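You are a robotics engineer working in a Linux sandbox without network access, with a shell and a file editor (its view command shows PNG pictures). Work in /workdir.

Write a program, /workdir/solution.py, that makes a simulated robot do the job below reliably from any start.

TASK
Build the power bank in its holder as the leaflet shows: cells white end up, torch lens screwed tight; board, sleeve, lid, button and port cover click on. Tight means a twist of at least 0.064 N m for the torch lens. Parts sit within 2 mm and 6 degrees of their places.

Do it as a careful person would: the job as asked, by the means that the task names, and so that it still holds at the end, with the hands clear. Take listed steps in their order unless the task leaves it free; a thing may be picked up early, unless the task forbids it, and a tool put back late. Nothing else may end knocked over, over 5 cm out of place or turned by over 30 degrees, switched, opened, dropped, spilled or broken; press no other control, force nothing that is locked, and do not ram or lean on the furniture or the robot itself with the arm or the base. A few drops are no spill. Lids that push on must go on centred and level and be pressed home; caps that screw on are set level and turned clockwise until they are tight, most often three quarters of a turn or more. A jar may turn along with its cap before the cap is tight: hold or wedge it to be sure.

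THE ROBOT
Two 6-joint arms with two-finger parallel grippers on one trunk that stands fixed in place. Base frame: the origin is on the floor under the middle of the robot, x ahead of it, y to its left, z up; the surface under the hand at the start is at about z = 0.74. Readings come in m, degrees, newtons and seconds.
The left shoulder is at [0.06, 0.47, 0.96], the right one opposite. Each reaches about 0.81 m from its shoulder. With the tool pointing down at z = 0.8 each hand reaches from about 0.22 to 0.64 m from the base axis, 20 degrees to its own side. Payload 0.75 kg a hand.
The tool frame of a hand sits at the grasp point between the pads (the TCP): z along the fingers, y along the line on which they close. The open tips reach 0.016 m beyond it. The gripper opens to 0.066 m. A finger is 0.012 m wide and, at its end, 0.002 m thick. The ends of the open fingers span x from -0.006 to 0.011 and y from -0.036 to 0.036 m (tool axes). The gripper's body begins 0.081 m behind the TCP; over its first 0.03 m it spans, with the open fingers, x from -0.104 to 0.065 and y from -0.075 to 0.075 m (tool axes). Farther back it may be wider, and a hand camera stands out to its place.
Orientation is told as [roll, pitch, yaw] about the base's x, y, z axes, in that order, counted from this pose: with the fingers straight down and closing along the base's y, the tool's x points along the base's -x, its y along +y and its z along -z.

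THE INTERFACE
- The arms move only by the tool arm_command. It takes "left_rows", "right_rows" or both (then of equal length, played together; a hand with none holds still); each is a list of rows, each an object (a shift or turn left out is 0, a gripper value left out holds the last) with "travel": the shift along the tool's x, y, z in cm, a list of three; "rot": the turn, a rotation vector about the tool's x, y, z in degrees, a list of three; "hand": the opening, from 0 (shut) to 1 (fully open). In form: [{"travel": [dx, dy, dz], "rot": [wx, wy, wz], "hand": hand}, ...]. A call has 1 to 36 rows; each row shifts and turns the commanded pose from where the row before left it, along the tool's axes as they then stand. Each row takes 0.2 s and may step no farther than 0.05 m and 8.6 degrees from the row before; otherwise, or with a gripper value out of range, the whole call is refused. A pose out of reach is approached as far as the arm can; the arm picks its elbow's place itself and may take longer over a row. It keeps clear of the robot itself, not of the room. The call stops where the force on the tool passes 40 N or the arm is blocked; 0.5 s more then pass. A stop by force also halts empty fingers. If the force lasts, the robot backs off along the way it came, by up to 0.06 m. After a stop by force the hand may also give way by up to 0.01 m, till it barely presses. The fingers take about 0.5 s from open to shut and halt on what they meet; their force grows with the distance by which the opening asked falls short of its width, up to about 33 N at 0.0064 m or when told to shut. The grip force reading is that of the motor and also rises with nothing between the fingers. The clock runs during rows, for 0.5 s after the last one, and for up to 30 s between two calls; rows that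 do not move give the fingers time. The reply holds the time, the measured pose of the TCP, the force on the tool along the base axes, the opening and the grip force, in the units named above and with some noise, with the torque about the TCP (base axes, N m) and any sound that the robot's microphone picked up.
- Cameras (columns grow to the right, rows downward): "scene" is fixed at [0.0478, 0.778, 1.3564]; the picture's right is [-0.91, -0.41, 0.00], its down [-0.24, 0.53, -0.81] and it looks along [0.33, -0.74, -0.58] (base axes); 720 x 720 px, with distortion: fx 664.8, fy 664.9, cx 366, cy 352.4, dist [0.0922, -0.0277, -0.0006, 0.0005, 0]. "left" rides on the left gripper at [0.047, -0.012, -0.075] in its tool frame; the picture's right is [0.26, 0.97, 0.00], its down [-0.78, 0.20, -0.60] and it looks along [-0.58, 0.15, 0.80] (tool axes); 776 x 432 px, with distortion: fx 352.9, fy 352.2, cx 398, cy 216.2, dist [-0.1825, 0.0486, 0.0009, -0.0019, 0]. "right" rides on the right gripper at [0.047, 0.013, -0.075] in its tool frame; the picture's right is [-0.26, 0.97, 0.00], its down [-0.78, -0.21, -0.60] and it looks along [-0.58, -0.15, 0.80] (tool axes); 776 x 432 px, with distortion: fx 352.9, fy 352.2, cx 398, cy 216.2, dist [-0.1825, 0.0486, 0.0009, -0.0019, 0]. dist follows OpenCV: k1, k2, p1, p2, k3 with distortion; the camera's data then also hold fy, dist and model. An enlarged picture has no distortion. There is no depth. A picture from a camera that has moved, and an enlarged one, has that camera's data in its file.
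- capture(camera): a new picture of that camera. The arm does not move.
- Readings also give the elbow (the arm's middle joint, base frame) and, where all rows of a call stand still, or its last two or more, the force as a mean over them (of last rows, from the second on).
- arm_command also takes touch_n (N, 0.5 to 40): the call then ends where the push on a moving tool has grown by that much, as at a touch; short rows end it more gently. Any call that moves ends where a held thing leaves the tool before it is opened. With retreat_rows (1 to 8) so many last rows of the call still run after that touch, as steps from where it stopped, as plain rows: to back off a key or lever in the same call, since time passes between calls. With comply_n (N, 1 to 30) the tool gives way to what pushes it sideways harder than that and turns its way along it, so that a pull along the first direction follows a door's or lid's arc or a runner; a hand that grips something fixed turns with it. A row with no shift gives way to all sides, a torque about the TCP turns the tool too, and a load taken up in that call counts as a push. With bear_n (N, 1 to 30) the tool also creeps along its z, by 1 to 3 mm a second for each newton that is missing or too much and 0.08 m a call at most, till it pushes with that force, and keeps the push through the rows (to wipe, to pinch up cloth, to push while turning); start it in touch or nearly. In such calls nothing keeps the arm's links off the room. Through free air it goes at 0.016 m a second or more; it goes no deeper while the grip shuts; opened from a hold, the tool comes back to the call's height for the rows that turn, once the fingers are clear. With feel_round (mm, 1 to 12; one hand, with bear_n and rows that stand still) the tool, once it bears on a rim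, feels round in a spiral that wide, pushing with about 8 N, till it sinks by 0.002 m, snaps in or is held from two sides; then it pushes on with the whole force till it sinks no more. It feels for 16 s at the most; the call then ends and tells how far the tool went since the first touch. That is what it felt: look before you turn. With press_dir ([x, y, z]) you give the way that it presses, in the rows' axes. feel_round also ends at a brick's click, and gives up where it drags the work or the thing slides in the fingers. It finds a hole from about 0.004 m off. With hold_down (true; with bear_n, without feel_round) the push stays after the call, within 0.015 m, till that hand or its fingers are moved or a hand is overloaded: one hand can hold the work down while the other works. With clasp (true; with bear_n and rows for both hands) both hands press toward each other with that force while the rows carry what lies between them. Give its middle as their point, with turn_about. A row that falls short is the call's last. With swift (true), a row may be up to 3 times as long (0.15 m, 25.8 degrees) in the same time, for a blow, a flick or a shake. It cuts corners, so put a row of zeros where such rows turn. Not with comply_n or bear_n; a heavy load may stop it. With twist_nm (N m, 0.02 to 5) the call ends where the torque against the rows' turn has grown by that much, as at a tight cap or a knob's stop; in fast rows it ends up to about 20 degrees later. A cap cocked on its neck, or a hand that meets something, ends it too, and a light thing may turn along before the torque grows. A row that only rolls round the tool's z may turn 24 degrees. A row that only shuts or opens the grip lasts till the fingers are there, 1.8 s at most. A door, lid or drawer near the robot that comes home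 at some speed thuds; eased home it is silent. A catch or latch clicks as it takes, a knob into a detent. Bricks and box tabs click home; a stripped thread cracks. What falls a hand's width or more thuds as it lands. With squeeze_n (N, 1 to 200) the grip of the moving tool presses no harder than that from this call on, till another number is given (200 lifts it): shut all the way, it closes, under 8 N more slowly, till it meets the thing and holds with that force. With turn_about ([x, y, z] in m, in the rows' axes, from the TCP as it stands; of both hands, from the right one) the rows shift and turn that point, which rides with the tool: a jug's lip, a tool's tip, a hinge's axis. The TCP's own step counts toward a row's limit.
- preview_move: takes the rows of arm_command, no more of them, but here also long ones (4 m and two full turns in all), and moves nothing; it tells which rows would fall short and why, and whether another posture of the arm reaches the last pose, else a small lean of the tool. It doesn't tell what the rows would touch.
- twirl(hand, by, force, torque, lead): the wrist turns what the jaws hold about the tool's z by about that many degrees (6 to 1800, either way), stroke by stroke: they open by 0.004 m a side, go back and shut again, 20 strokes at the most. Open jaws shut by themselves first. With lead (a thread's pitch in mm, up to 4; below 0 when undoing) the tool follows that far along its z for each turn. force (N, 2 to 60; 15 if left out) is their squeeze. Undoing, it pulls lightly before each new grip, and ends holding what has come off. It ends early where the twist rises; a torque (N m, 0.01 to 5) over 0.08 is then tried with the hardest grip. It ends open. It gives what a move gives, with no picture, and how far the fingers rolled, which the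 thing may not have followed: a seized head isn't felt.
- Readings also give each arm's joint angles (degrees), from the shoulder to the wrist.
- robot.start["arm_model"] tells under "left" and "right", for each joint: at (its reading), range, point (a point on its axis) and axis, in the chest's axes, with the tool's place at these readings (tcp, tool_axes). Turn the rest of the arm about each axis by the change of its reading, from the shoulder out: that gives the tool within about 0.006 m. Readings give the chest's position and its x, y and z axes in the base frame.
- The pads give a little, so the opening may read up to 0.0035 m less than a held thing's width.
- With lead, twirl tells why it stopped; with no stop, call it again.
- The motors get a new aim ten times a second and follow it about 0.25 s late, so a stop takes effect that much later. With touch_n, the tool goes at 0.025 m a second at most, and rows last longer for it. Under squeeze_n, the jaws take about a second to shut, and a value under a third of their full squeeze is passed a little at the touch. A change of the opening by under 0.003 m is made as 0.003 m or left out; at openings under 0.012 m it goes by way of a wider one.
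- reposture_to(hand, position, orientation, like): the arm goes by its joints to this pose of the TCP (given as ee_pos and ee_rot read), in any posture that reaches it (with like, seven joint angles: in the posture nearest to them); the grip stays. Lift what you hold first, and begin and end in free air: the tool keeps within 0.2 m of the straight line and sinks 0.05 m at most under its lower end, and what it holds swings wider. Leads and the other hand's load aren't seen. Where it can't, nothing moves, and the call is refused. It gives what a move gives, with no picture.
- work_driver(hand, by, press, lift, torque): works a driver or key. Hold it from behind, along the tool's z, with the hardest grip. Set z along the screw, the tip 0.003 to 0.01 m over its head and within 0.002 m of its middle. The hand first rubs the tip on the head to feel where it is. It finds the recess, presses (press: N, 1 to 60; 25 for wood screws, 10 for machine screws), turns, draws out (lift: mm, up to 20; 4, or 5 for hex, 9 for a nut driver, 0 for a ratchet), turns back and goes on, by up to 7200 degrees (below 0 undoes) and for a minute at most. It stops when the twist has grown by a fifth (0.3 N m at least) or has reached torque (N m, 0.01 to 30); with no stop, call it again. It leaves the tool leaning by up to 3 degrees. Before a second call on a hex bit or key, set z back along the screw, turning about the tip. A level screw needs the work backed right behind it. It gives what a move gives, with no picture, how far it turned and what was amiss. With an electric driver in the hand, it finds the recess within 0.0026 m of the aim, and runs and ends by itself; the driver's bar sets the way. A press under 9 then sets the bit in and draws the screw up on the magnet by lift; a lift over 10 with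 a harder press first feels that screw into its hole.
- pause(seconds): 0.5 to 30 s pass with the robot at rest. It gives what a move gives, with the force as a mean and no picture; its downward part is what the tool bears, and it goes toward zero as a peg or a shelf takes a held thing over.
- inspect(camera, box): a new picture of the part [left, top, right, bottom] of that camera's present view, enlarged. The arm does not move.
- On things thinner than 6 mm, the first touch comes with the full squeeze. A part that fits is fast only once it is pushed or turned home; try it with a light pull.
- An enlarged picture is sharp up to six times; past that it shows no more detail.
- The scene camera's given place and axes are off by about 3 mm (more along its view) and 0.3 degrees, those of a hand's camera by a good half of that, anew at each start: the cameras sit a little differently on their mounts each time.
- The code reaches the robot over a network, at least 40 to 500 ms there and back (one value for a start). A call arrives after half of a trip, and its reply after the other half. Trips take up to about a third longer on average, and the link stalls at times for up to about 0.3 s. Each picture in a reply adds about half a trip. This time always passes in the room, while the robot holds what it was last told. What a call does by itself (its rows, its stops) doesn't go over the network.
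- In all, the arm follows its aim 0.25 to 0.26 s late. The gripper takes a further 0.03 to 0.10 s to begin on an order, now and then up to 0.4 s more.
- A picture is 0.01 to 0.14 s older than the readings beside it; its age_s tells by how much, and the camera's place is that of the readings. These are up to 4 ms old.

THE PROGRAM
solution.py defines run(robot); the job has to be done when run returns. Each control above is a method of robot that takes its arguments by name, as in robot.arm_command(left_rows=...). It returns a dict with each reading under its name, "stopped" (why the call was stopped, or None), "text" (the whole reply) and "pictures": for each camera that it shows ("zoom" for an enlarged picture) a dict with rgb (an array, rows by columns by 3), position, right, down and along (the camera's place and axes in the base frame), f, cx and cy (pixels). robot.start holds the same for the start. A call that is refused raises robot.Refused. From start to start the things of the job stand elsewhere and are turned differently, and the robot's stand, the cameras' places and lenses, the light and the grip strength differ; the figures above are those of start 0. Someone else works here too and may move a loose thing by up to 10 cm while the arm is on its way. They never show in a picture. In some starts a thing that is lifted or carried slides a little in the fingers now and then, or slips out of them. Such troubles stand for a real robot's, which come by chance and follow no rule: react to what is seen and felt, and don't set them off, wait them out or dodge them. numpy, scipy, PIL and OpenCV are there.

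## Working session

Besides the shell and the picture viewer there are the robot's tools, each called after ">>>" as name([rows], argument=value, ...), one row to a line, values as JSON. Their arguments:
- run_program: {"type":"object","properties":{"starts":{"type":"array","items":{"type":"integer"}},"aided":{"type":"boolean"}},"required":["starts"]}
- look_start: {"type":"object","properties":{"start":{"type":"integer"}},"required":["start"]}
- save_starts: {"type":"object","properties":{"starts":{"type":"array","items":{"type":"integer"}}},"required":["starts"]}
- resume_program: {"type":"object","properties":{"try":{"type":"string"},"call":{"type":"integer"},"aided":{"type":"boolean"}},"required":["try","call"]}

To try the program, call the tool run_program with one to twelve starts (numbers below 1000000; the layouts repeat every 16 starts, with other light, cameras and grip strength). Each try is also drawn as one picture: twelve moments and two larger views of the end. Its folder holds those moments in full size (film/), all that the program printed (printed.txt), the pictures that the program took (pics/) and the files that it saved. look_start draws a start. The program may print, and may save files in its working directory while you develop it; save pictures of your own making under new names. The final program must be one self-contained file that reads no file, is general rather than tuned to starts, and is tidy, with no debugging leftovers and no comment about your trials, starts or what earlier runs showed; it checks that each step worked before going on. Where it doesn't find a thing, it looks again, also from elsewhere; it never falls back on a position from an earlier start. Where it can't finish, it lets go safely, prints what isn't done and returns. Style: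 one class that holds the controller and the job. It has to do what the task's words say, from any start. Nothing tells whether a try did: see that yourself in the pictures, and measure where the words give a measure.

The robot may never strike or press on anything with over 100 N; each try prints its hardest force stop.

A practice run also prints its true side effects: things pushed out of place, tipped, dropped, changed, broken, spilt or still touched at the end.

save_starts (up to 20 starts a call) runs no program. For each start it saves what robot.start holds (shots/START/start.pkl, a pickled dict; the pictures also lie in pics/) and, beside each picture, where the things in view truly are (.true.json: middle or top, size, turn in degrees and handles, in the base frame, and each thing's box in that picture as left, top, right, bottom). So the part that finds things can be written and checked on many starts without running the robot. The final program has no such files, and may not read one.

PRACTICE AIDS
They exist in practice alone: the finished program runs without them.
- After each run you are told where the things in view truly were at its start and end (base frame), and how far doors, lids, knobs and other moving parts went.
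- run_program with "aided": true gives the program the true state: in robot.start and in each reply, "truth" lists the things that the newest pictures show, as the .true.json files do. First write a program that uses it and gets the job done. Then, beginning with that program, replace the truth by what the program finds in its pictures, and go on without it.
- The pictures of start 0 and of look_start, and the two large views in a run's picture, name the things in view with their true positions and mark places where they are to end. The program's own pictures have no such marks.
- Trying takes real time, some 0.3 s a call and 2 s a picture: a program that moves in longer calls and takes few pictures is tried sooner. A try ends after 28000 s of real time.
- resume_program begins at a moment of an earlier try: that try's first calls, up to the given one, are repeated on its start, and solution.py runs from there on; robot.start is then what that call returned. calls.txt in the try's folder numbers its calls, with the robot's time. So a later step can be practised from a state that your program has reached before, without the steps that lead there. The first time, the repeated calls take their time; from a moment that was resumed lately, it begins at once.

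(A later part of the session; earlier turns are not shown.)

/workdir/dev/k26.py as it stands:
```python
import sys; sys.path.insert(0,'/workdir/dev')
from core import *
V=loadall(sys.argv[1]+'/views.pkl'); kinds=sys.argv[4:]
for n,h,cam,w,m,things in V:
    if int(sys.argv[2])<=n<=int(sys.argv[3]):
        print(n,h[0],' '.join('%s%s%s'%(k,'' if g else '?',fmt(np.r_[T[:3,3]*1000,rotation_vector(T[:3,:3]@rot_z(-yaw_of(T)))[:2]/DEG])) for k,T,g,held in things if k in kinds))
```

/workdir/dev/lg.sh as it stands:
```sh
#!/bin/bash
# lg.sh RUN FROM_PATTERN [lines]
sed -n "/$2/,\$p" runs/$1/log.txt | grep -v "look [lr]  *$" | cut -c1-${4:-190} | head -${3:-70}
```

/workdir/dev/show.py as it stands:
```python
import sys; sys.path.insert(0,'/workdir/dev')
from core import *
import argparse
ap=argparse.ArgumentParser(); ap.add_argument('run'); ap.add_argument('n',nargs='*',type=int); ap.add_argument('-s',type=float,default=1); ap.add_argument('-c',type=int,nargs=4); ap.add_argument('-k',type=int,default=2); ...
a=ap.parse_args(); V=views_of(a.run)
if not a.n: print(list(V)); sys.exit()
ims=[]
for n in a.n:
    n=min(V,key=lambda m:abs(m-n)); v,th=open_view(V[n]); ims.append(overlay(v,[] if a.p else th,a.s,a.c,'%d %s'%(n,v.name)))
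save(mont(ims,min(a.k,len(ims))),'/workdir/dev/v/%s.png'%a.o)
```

```bash
cd /workdir; dev/lg.sh 032_start103 "^658 .*PLAN" 150 150 | grep -v "^    p" | head -125
```

```text
658 1072s PLAN sleeve [406.3 -19.7 740.3 -0.0 0.2 60.0] left direct cost 5.0 lean 48 at [15.0 0.0 72.7] cpu 0.6
661 1077s look l holder?:0/0.00/0 sleeve:480/0.84/1 
663 1079s look l holder?:0/0.00/0 sleeve:396/0.80/1 
664 1081s steer 1 [0.4 -0.6 1.6 -0.1 0.2 0.3]
665 1083s attach sleeve width 50.8 33.4
667 1084s look l holder?:0/0.00/0 sleeve:388/0.95/2 hand[-0.6 -0.0 -0.0 0.1 0.1 -0.4]
670 1089s look l holder?:6/1.00/0 shallow:129/0.95/2 sleeve:388/0.98/0 hand[-0.6 -0.0 -0.0 0.1 0.1 -0.4]
    f 671 [-4.2 -0.1 67.5 0.0 0.5 -179.7] F [0.8 -0.6 0.4]
672 1091s look l holder?:6/1.00/0 shallow:128/0.99/3 sleeve:367/0.97/0 hand[-0.6 -0.0 -0.0 0.1 0.1 -0.4]
    f 673 [-2.2 -0.2 64.4 -0.2 0.0 -179.8] F [-4.3 2.3 2.3]
    f 674 [-3.9 -2.8 57.9 -0.3 0.6 179.7] F [-2.7 0.7 0.3]
    f 675 [-4.9 -2.8 50.4 -0.2 0.9 179.7] F [0.4 -0.5 0.6]
    f 676 [-4.2 -3.2 41.3 -0.3 0.8 179.6] F [-0.7 0.1 0.4]
    f 677 [-4.5 -3.7 33.0 -0.5 1.0 179.5] F [1.1 -1.3 0.5]
    f 678 [-4.2 -3.0 26.2 -0.4 0.9 179.5] F [0.0 0.0 1.1]
    f 679 [-2.1 -0.2 25.0 -0.1 0.5 -180.0] F [-4.5 3.0 0.1]
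680 1101s look l holder:13/0.92/0 shallow:128/0.41/1 sleeve:310/0.95/13 hand[-0.6 -0.0 -0.1 0.8 0.2 -0.4]
    f 681 [-1.5 -1.3 16.0 -0.4 0.4 179.9] F [-3.9 2.7 -0.6]
    f 682 [-2.2 -1.2 9.6 -0.1 0.4 179.8] F [0.1 0.0 -0.2]
    f 683 [-1.8 -0.1 9.4 -0.1 0.3 -179.9] F [-1.3 1.9 0.2]
684 1105s look l holder:19/0.95/0 shallow:74/0.77/0 sleeve:284/1.00/12 hand[-0.6 -0.0 -0.5 2.5 0.2 -0.3]
    f 685 [0.4 0.8 7.7 -0.1 -0.5 -179.9] F [-5.9 3.9 6.4]
    f 686 [-0.6 2.6 6.1 0.5 -0.5 179.9] F [0.4 1.5 3.3]
    f 687 [-0.3 1.5 7.4 0.3 -0.5 179.9] F [1.1 0.6 3.0]
    f 688 [-1.2 1.0 7.2 0.2 -0.4 -179.9] F [1.2 0.2 4.5]
    f 689 [-1.8 0.4 7.5 0.3 -0.2 179.9] F [8.7 -4.1 -2.0]
690 1114s look l holder:27/0.89/1 shallow:31/0.35/12 sleeve:280/1.00/3 hand[-0.6 -0.0 -0.7 2.8 0.8 -0.3]
    f 691 [-2.2 1.2 7.6 0.4 -0.1 179.9] F [-3.0 2.4 7.1]
    f 692 [-0.6 1.8 7.6 0.2 -0.3 -179.7] F [-4.6 2.4 6.3]
    f 693 [-1.2 0.9 7.7 0.4 -0.3 180.0] F [-4.2 2.3 5.4]
    f 694 [-1.1 1.0 7.7 0.2 -0.4 -180.0] F [-3.6 2.9 6.3]
   push 9
    f 697 [-1.9 0.8 10.0 0.8 0.2 180.0] F [-3.1 0.8 -1.3]
698 1124s look l holder:25/0.96/0 shallow?:41/0.07/2 sleeve:283/0.99/1 hand[-0.5 -0.1 -0.9 2.8 1.7 -0.3]
    f 699 [-0.8 0.9 7.2 0.5 -0.1 -180.0] F [-5.4 3.8 6.4]
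    f 700 [0.3 1.4 7.4 0.5 -0.4 -179.7] F [0.1 1.5 6.1]
   push 9
    f 703 [-1.9 0.5 11.3 0.7 0.1 179.9] F [1.7 -0.3 -0.2]
704 1131s look l holder:26/1.00/0 shallow?:34/0.15/4 sleeve:278/0.99/2 hand[-0.5 -0.0 -1.1 2.9 2.2 -0.3]
    f 705 [-2.0 1.2 7.3 0.6 -0.2 180.0] F [-1.8 2.5 6.0]
    f 706 [-1.0 1.6 7.5 0.2 -0.4 -179.6] F [-4.3 4.2 6.0]
    f 707 [-1.3 1.0 7.7 0.5 0.0 -179.9] F [7.3 -3.7 -2.1]
708 1136s look l red?:69/0.06/5 holder:27/1.00/0 shallow:30/0.47/0 sleeve:281/1.00/1 hand[-0.5 -0.0 -1.1 2.9 2.7 -0.2]
    f 709 [0.1 0.9 7.3 0.6 -0.3 179.9] F [0.6 0.8 5.6]
   push 9
    f 712 [-2.1 0.6 11.9 0.9 -0.2 180.0] F [-2.0 0.8 -1.8]
713 1141s look l red?:57/0.16/6 holder:25/1.00/0 shallow?:38/0.16/9 sleeve:286/0.98/5 hand[-0.4 -0.1 -1.0 1.8 3.2 -0.3]
    f 714 [-2.4 -0.5 6.4 0.7 -0.2 -179.8] F [1.6 0.5 4.4]
    f 715 [0.0 -0.7 6.5 0.3 -0.2 -179.8] F [1.2 2.2 3.5]
    f 716 [-0.2 -0.7 6.6 0.1 -0.4 -180.0] F [-4.0 2.6 5.8]
   push 9
    f 719 [-1.2 -0.8 9.5 0.1 0.1 179.9] F [-4.1 1.3 -0.9]
720 1150s look l red?:54/0.22/0 holder:25/1.00/0 shallow:79/0.42/0 sleeve:275/0.99/7 hand[-0.4 -0.1 -1.5 3.1 3.7 -0.3]
    f 721 [-0.8 1.0 7.5 0.6 -0.3 -180.0] F [-4.3 3.5 5.6]
    f 722 [-0.4 0.9 7.6 0.2 -0.4 -180.0] F [-3.7 3.3 6.4]
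   push 9
    f 725 [-1.7 0.8 11.0 0.5 0.1 -179.9] F [0.1 0.8 -1.5]
726 1157s look l red?:65/0.14/1 holder:26/1.00/0 shallow?:42/0.17/1 sleeve:287/0.99/16 hand[-0.4 -0.1 -1.3 2.5 4.2 -0.3]
    f 727 [-0.5 0.1 6.8 0.7 -0.6 -180.0] F [2.2 1.6 7.4]
   push 9
    f 730 [-2.1 -0.4 9.8 0.8 0.2 -179.9] F [-2.8 1.8 -1.5]
731 1162s look l holder:24/1.00/1 shallow:45/0.60/4 sleeve:266/0.98/3 hand[-0.4 -0.0 -1.8 3.4 4.8 -0.2]
    f 732 [-0.9 1.8 7.6 0.5 -0.2 -179.8] F [-5.1 3.1 7.2]
    f 733 [0.0 0.9 12.3 0.5 -0.3 179.9] F [7.0 -2.1 -4.1]
734 1165s look l red?:63/0.13/2 holder:27/1.00/0 shallow:30/0.63/0 sleeve:291/0.98/3 hand[-0.3 -0.1 -1.6 2.5 5.0 -0.2]
    f 735 [0.6 0.2 7.2 0.3 -0.4 180.0] F [-2.1 1.7 5.8]
    f 736 [0.4 0.3 7.0 0.7 -0.4 180.0] F [2.8 1.9 6.6]
    f 737 [1.6 0.8 7.0 0.2 -0.4 180.0] F [-5.2 4.4 7.2]
   push 9
    f 740 [-1.4 0.0 8.6 0.4 0.1 -180.0] F [-1.1 0.9 -0.1]
741 1174s look l holder:25/1.00/0 shallow:27/0.41/0 sleeve:246/0.96/1 hand[-0.3 -0.1 -1.8 2.5 5.7 -0.2]
    f 742 [-1.5 0.0 7.0 0.5 -0.3 -180.0] F [-2.3 2.0 5.2]
   push 9
    f 745 [-1.9 -0.0 10.0 0.6 0.1 -179.9] F [-2.1 1.0 -1.0]
746 1179s look l red?:61/0.28/1 holder:25/1.00/0 shallow?:111/0.24/2 sleeve:314/0.98/1 hand[-0.3 -0.1 -1.9 2.5 6.4 -0.2]
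    f 747 [-0.3 0.1 7.1 0.7 -0.1 180.0] F [-3.0 2.2 4.9]
    f 748 [0.6 0.1 7.1 0.3 -0.2 179.8] F [-0.7 1.0 5.2]
    f 749 [-0.4 -0.1 6.8 0.5 -0.3 -179.9] F [-1.9 3.0 4.9]
   push 9
    f 752 [-1.5 -0.1 9.2 0.5 0.1 -180.0] F [-1.4 1.2 -0.7]
753 1188s look l holder:25/1.00/0 shallow?:3/0.67/0 sleeve:315/0.94/0 hand[-0.3 -0.1 -1.9 2.5 6.5 -0.2]
    f 754 [2.0 -0.0 7.2 0.3 -0.3 -179.8] F [0.9 1.7 3.2]
   push 9
    f 757 [-1.3 -0.3 11.0 0.4 -0.1 -179.9] F [-2.3 0.9 -0.7]
758 1193s look l holder:25/1.00/1 shallow?:32/0.25/0 sleeve:316/0.95/0 hand[-0.2 -0.1 -1.9 2.4 6.6 -0.2]
    f 759 [-1.2 -0.2 6.9 0.2 -0.4 -179.9] F [-4.9 4.4 6.3]
   push 9
    f 762 [-1.2 -0.6 9.3 0.3 -0.1 -179.9] F [1.5 0.3 0.1]
763 1199s look l holder:26/1.00/0 shallow?:16/0.31/14 sleeve:317/0.94/0 hand[-0.2 -0.1 -1.9 2.3 6.6 -0.2]
    f 764 [-0.4 -0.3 7.1 0.5 -0.5 -179.9] F [-2.5 2.5 4.2]
   push 9
    f 767 [-1.1 -0.4 9.5 0.3 0.1 -180.0] F [-3.1 2.3 0.0]
768 1204s look l holder:25/1.00/1 shallow?:16/0.31/0 sleeve:316/0.94/0 hand[-0.2 -0.1 -1.8 2.2 6.6 -0.3]
    f 769 [2.3 0.4 7.0 0.4 -0.5 179.8] F [-2.7 3.5 5.4]
   push 9
    f 772 [2.1 -0.6 6.6 0.9 -0.6 179.8] F [4.5 -2.8 1.7]
773 1209s look l holder:25/1.00/0 shallow:24/0.54/9 sleeve:314/0.95/0 hand[-0.2 -0.1 -1.9 2.1 6.7 -0.3]
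    f 774 [-1.7 -0.7 6.4 0.8 -0.2 -180.0] F [1.9 -0.4 5.0]
   push 9
    f 777 [-1.9 -0.6 9.3 0.3 0.1 -180.0] F [-3.4 1.9 -1.0]
778 1215s look l holder:25/1.00/1 shallow?:19/0.21/4 sleeve:318/0.93/0 hand[-0.2 -0.1 -1.9 2.1 6.6 -0.4]
    f 779 [0.1 -0.6 6.9 0.3 -0.4 180.0] F [-4.5 3.1 6.3]
    f 780 [1.9 -0.3 6.8 0.3 -0.4 179.7] F [-4.2 2.2 5.2]
    f 781 [-1.0 -0.6 6.6 0.5 -0.2 -180.0] F [-2.6 2.3 6.0]
   push 9
    f 784 [-1.7 -1.0 10.2 0.3 0.1 -179.9] F [-3.9 1.8 -0.8]
785 1224s look l holder:25/1.00/0 shallow?:23/0.17/2 sleeve:318/0.94/0 hand[-0.2 -0.1 -1.9 2.0 6.6 -0.4]
    f 786 [2.4 -1.0 7.1 0.2 -0.3 -179.9] F [-5.7 4.2 6.2]
PRINT Trying again: the sleeve doesn't go on.
790 1238s look l holder?:0/0.00/0 shallow?:0/0.00/0 sleeve:439/0.57/12 hand[0.8 -0.6 -2.1 0.7 5.6 0.0]
792 1241s look l holder?:0/0.00/0 sleeve?:443/0.48/7 hand[0.8 -0.6 -2.1 0.7 5.6 0.0]
794 1242s look l holder?:0/0.00/0 sleeve:443/0.82/5 hand[0.4 -0.2 1.2 0.3 10.7 -0.2]
796 1245s look l holder?:0/0.00/0 sleeve:442/0.74/0 hand[0.4 -0.2 1.2 0.3 10.7 -0.2]
    f 797 [-0.2 -0.0 0.6 0.1 0.1 0.1] F [-3.9 3.1 8.1]
    f 798 [1.1 1.4 -4.0 0.3 -0.3 0.1] F [-1.0 0.6 1.6]
800 1250s look l holder?:0/0.00/0 sleeve:492/0.81/0 
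800 1250s REL sleeve [-0.7 0.0 0.2 -0.0 0.1 0.1] 
801 1251s ROUND sleeve [405.4 59.4 740.2 -0.1 0.1 60.1]
804 1257s look l holder:45/0.96/0 shallow?:161/0.45/18 
806 1260s look l holder:35/0.97/0 shallow:191/0.38/5 
```

```bash
cd /workdir; python3 dev/show.py runs/032_start103 672 684 741 $(grep -A12 "doesn't go on" runs/032_start103/log.txt | grep " look" | head -1 | cut -d' ' -f1) -s 1 -k 2
```

```text
(no output)
```

View /workdir/dev/v/a.png

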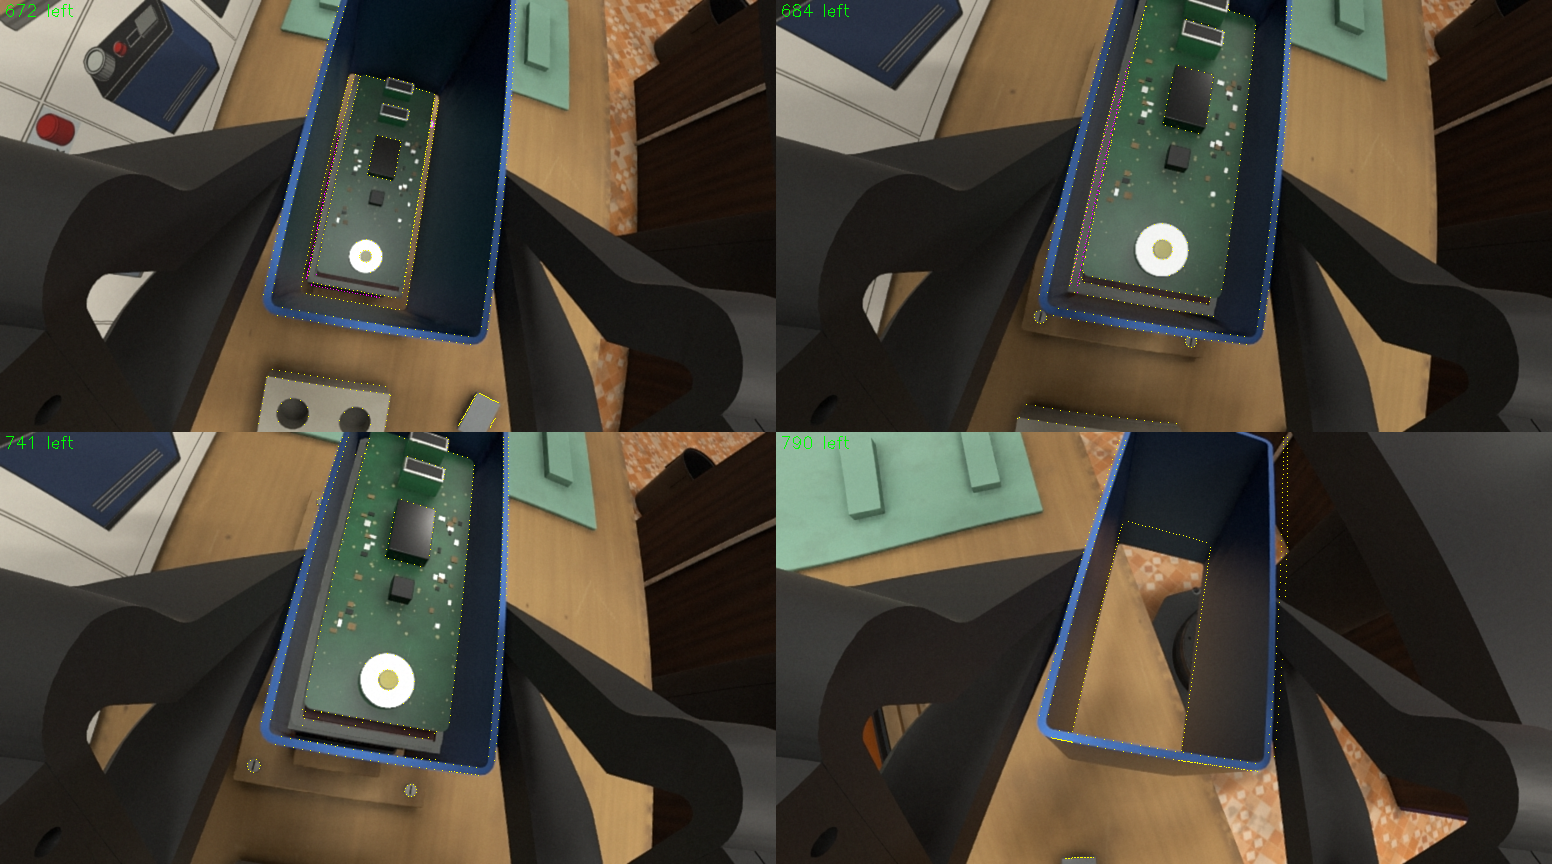

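```bash
cd /workdir; python3 dev/k26.py runs/032_start103 665 800 sleeve board holder deep | cut -c1-200 | head -24; for s in 96 97 98 99 100 101 102 104 105 106 107; do echo -n "$s: "; sed -n '/attach sleeve/,/SEC sleeve True/p' runs/032_start$s/log.txt | awk '/attach sleeve/{f=0;p=0;h=""} /^    f/{f++} /push/{p++} /hand\[/{h=$0; sub(/.*hand/,"",h)} END{print f,"taps",p,"pushes",h}'; grep "PLAN sleeve.*direct" runs/032_start$s/log.txt | tail -1 | sed 's/.*\] \(left\|right\)/   \1/' ; done
```

```text
667 l deep?[585.0 50.0 750.2 -0.0 0.1] holder?[585.8 49.3 740.0 -0.0 -0.0] sleeve[405.3 -17.8 772.9 0.3 0.3] board?[584.6 50.5 821.8 0.3 -0.3]
670 l deep?[585.0 50.0 750.2 -0.0 0.1] holder?[585.8 49.3 740.0 -0.0 -0.0] sleeve[585.7 52.5 829.8 0.4 -0.2] board[584.6 50.5 821.8 0.3 -0.3]
672 l deep?[585.0 50.0 750.2 -0.0 0.1] holder?[585.8 49.3 740.0 -0.0 -0.0] sleeve[585.2 53.1 819.1 0.5 -0.1] board[584.6 50.5 821.9 0.3 -0.4]
680 l deep?[585.0 50.0 750.2 -0.0 0.1] holder[585.8 49.3 740.0 -0.0 0.0] sleeve[585.8 51.2 776.9 0.4 -0.6] board[584.7 50.1 821.7 -0.2 -0.0]
684 l deep?[585.0 50.0 750.2 -0.0 0.1] holder[585.8 49.3 740.0 -0.0 0.0] sleeve[587.3 50.8 761.5 0.2 -1.7] board[584.4 50.2 821.7 -0.3 0.9]
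690 l deep?[585.0 50.0 750.2 -0.0 0.1] holder[585.8 49.3 740.0 -0.0 0.0] sleeve[586.2 51.4 759.2 0.3 -0.6] board[584.4 49.7 821.6 -0.0 1.3]
698 l deep?[585.0 50.0 750.2 -0.0 0.1] holder[585.8 49.3 740.0 -0.0 0.0] sleeve[586.0 51.8 761.3 1.0 -0.8] board[583.9 49.6 821.7 -0.4 0.8]
704 l deep?[585.0 50.0 750.2 -0.0 0.1] holder[585.8 49.3 740.0 -0.0 0.0] sleeve[586.2 51.8 763.2 0.5 -0.9] board[584.3 49.5 821.8 -0.4 1.1]
708 l deep?[585.0 50.0 750.2 -0.0 0.1] holder[585.8 49.3 740.0 -0.0 0.0] sleeve[586.1 51.0 759.7 0.4 -0.5] board[584.2 49.6 821.7 -0.2 1.4]
713 l deep?[585.0 50.0 750.2 -0.0 0.1] holder[585.8 49.3 740.0 -0.0 0.0] sleeve[584.2 51.8 763.1 0.3 0.3] board[582.8 49.9 822.0 -0.0 0.9]
720 l deep?[585.0 50.0 750.2 -0.0 0.1] holder[585.8 49.3 740.0 -0.0 0.0] sleeve[586.2 50.8 761.9 0.5 -1.4] board[584.0 50.0 821.7 -0.2 1.0]
726 l deep?[585.0 50.0 750.2 -0.0 0.1] holder[585.8 49.3 740.0 -0.0 0.0] sleeve[585.1 51.3 762.2 0.6 0.1] board[583.7 49.8 821.7 -0.2 1.0]
731 l deep?[585.0 50.0 750.2 -0.0 0.1] holder[585.8 49.3 740.0 -0.0 0.0] sleeve[586.2 51.9 761.7 0.7 -1.7] board[583.8 50.0 821.7 -0.2 1.1]
734 l deep?[585.0 50.0 750.2 -0.0 0.1] holder[585.8 49.3 740.0 -0.0 0.0] sleeve[585.1 49.2 763.9 -0.1 0.3] board[584.2 49.9 821.6 -0.1 1.1]
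741 l deep?[585.0 50.0 750.2 -0.0 0.1] holder[585.8 49.3 740.0 -0.0 0.0] sleeve[585.2 51.3 760.4 0.8 -0.4] board[584.2 49.7 821.7 -0.3 1.3]
746 l deep?[585.0 50.0 750.2 -0.0 0.1] holder[585.8 49.3 740.0 -0.0 0.0] sleeve[585.0 52.1 761.6 0.8 -0.6] board[583.8 49.8 821.8 -0.3 1.2]
753 l deep?[585.0 50.0 750.2 -0.0 0.1] holder[585.8 49.3 740.0 -0.0 0.0] sleeve[585.1 50.5 760.9 0.2 -0.4] board[584.2 49.6 821.7 -0.3 1.0]
758 l deep?[585.0 50.0 750.2 -0.0 0.1] holder[585.8 49.3 740.0 -0.0 0.0] sleeve[584.9 50.2 762.8 -0.2 -0.4] board[584.2 49.5 821.8 -0.4 0.7]
763 l deep?[585.0 50.0 750.2 -0.0 0.1] holder[585.8 49.3 740.0 -0.0 0.0] sleeve[584.7 50.4 760.9 -0.1 -0.3] board[584.0 49.4 821.6 -0.2 1.1]
768 l deep?[585.0 50.0 750.2 -0.0 0.1] holder[585.8 49.3 740.0 -0.0 0.0] sleeve[584.5 50.0 761.3 0.0 -0.2] board[584.0 49.4 821.6 -0.3 1.3]
773 l deep?[585.0 50.0 750.2 -0.0 0.1] holder[585.8 49.3 740.0 -0.0 0.0] sleeve[584.6 47.0 758.2 -0.6 -0.8] board[584.1 49.3 821.7 -0.5 1.0]
778 l deep?[585.0 50.0 750.2 -0.0 0.1] holder[585.8 49.3 740.0 -0.0 0.0] sleeve[584.4 50.7 761.1 -0.0 -0.2] board[583.8 49.6 821.8 -0.2 1.3]
785 l deep?[585.0 50.0 750.2 -0.0 0.1] holder[585.8 49.3 740.0 -0.0 0.0] sleeve[584.2 51.0 761.9 0.1 -0.2] board[583.9 49.5 821.7 -0.3 1.4]
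790 l deep?[585.0 50.0 750.2 -0.0 0.1] holder?[585.8 49.3 740.0 -0.0 0.0] sleeve[403.4 61.0 824.2 0.4 1.2] board?[583.9 49.5 821.7 -0.3 1.4]
96: 13 taps 1 pushes [-0.2 -0.1 0.0 0.3 -0.0 0.1]
   left direct cost 0.7 lean -8 at [-0.0 0.0 74.0] cpu 0.8
97: 6 taps 2 pushes [0.4 0.0 0.2 -0.1 -0.1 -0.0]
   left direct cost 2.7 lean 16 at [15.0 0.0 73.8] cpu 0.6
98: 6 taps 2 pushes [0.6 0.1 0.2 0.1 -0.1 0.0]
   left direct cost 0.6 lean 0 at [0.0 0.0 74.0] cpu 1.1
99: 12 taps 1 pushes [-0.6 -0.1 0.0 -0.5 0.1 -0.3]
   right direct cost 3.7 lean 40 at [15.0 0.0 73.1] cpu 0.3
100: 14 taps 1 pushes [0.0 0.5 0.2 0.3 -0.1 -0.3]
   right direct cost 3.3 lean 40 at [15.0 0.0 73.1] cpu 0.2
101: 13 taps 1 pushes [0.5 -0.3 -0.2 -0.6 0.1 0.1]
   left direct cost 0.8 lean 8 at [0.0 0.0 74.0] cpu 0.8
102: 15 taps 1 pushes [0.4 0.1 -0.3 -0.6 -0.1 0.0]
   left direct cost 0.6 lean -8 at [-0.0 0.0 74.0] cpu 0.8
104: 13 taps 1 pushes [-2.3 0.1 -0.4 -0.9 -0.1 -0.1]
   right direct cost 1.2 lean 16 at [-0.0 0.0 73.8] cpu 0.3
105: 14 taps 1 pushes [1.7 0.1 0.3 -0.2 0.3 0.0]
   right direct cost 5.8 lean 40 at [30.0 0.0 73.1] cpu 0.3
106: 18 taps 1 pushes [-0.9 -0.0 0.3 0.0 0.4 -0.3]
   left direct cost 3.0 lean 32 at [15.0 0.0 73.4] cpu 0.6
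107: 12 taps 1 pushes [0.4 0.1 0.2 -0.5 -0.1 0.2]
   left direct cost 2.0 lean 32 at [-0.0 0.0 73.4] cpu 0.5
```

```bash
cd /workdir; ls; ls runs | tail -30; wc -l src/*.py
```

```text
__pycache__
dev
mk.sh
old
pics
runs
shots
solution.py
src
start0
030_start70
030_start71
030_start72
030_start73
030_start74
030_start75
031_start80
031_start81
031_start82
031_start83
031_start84
031_start85
031_start86
031_start87
031_start88
031_start89
031_start90
031_start91
032_start100
032_start101
032_start102
032_start103
032_start104
032_start105
032_start106
032_start107
032_start96
032_start97
032_start98
032_start99
   208 src/a_geom.py
   160 src/b_shapes.py
   285 src/c_vision.py
   157 src/d_parts.py
   151 src/e_find.py
   611 src/f_main.py
   646 src/g_job.py
  2218 total
```

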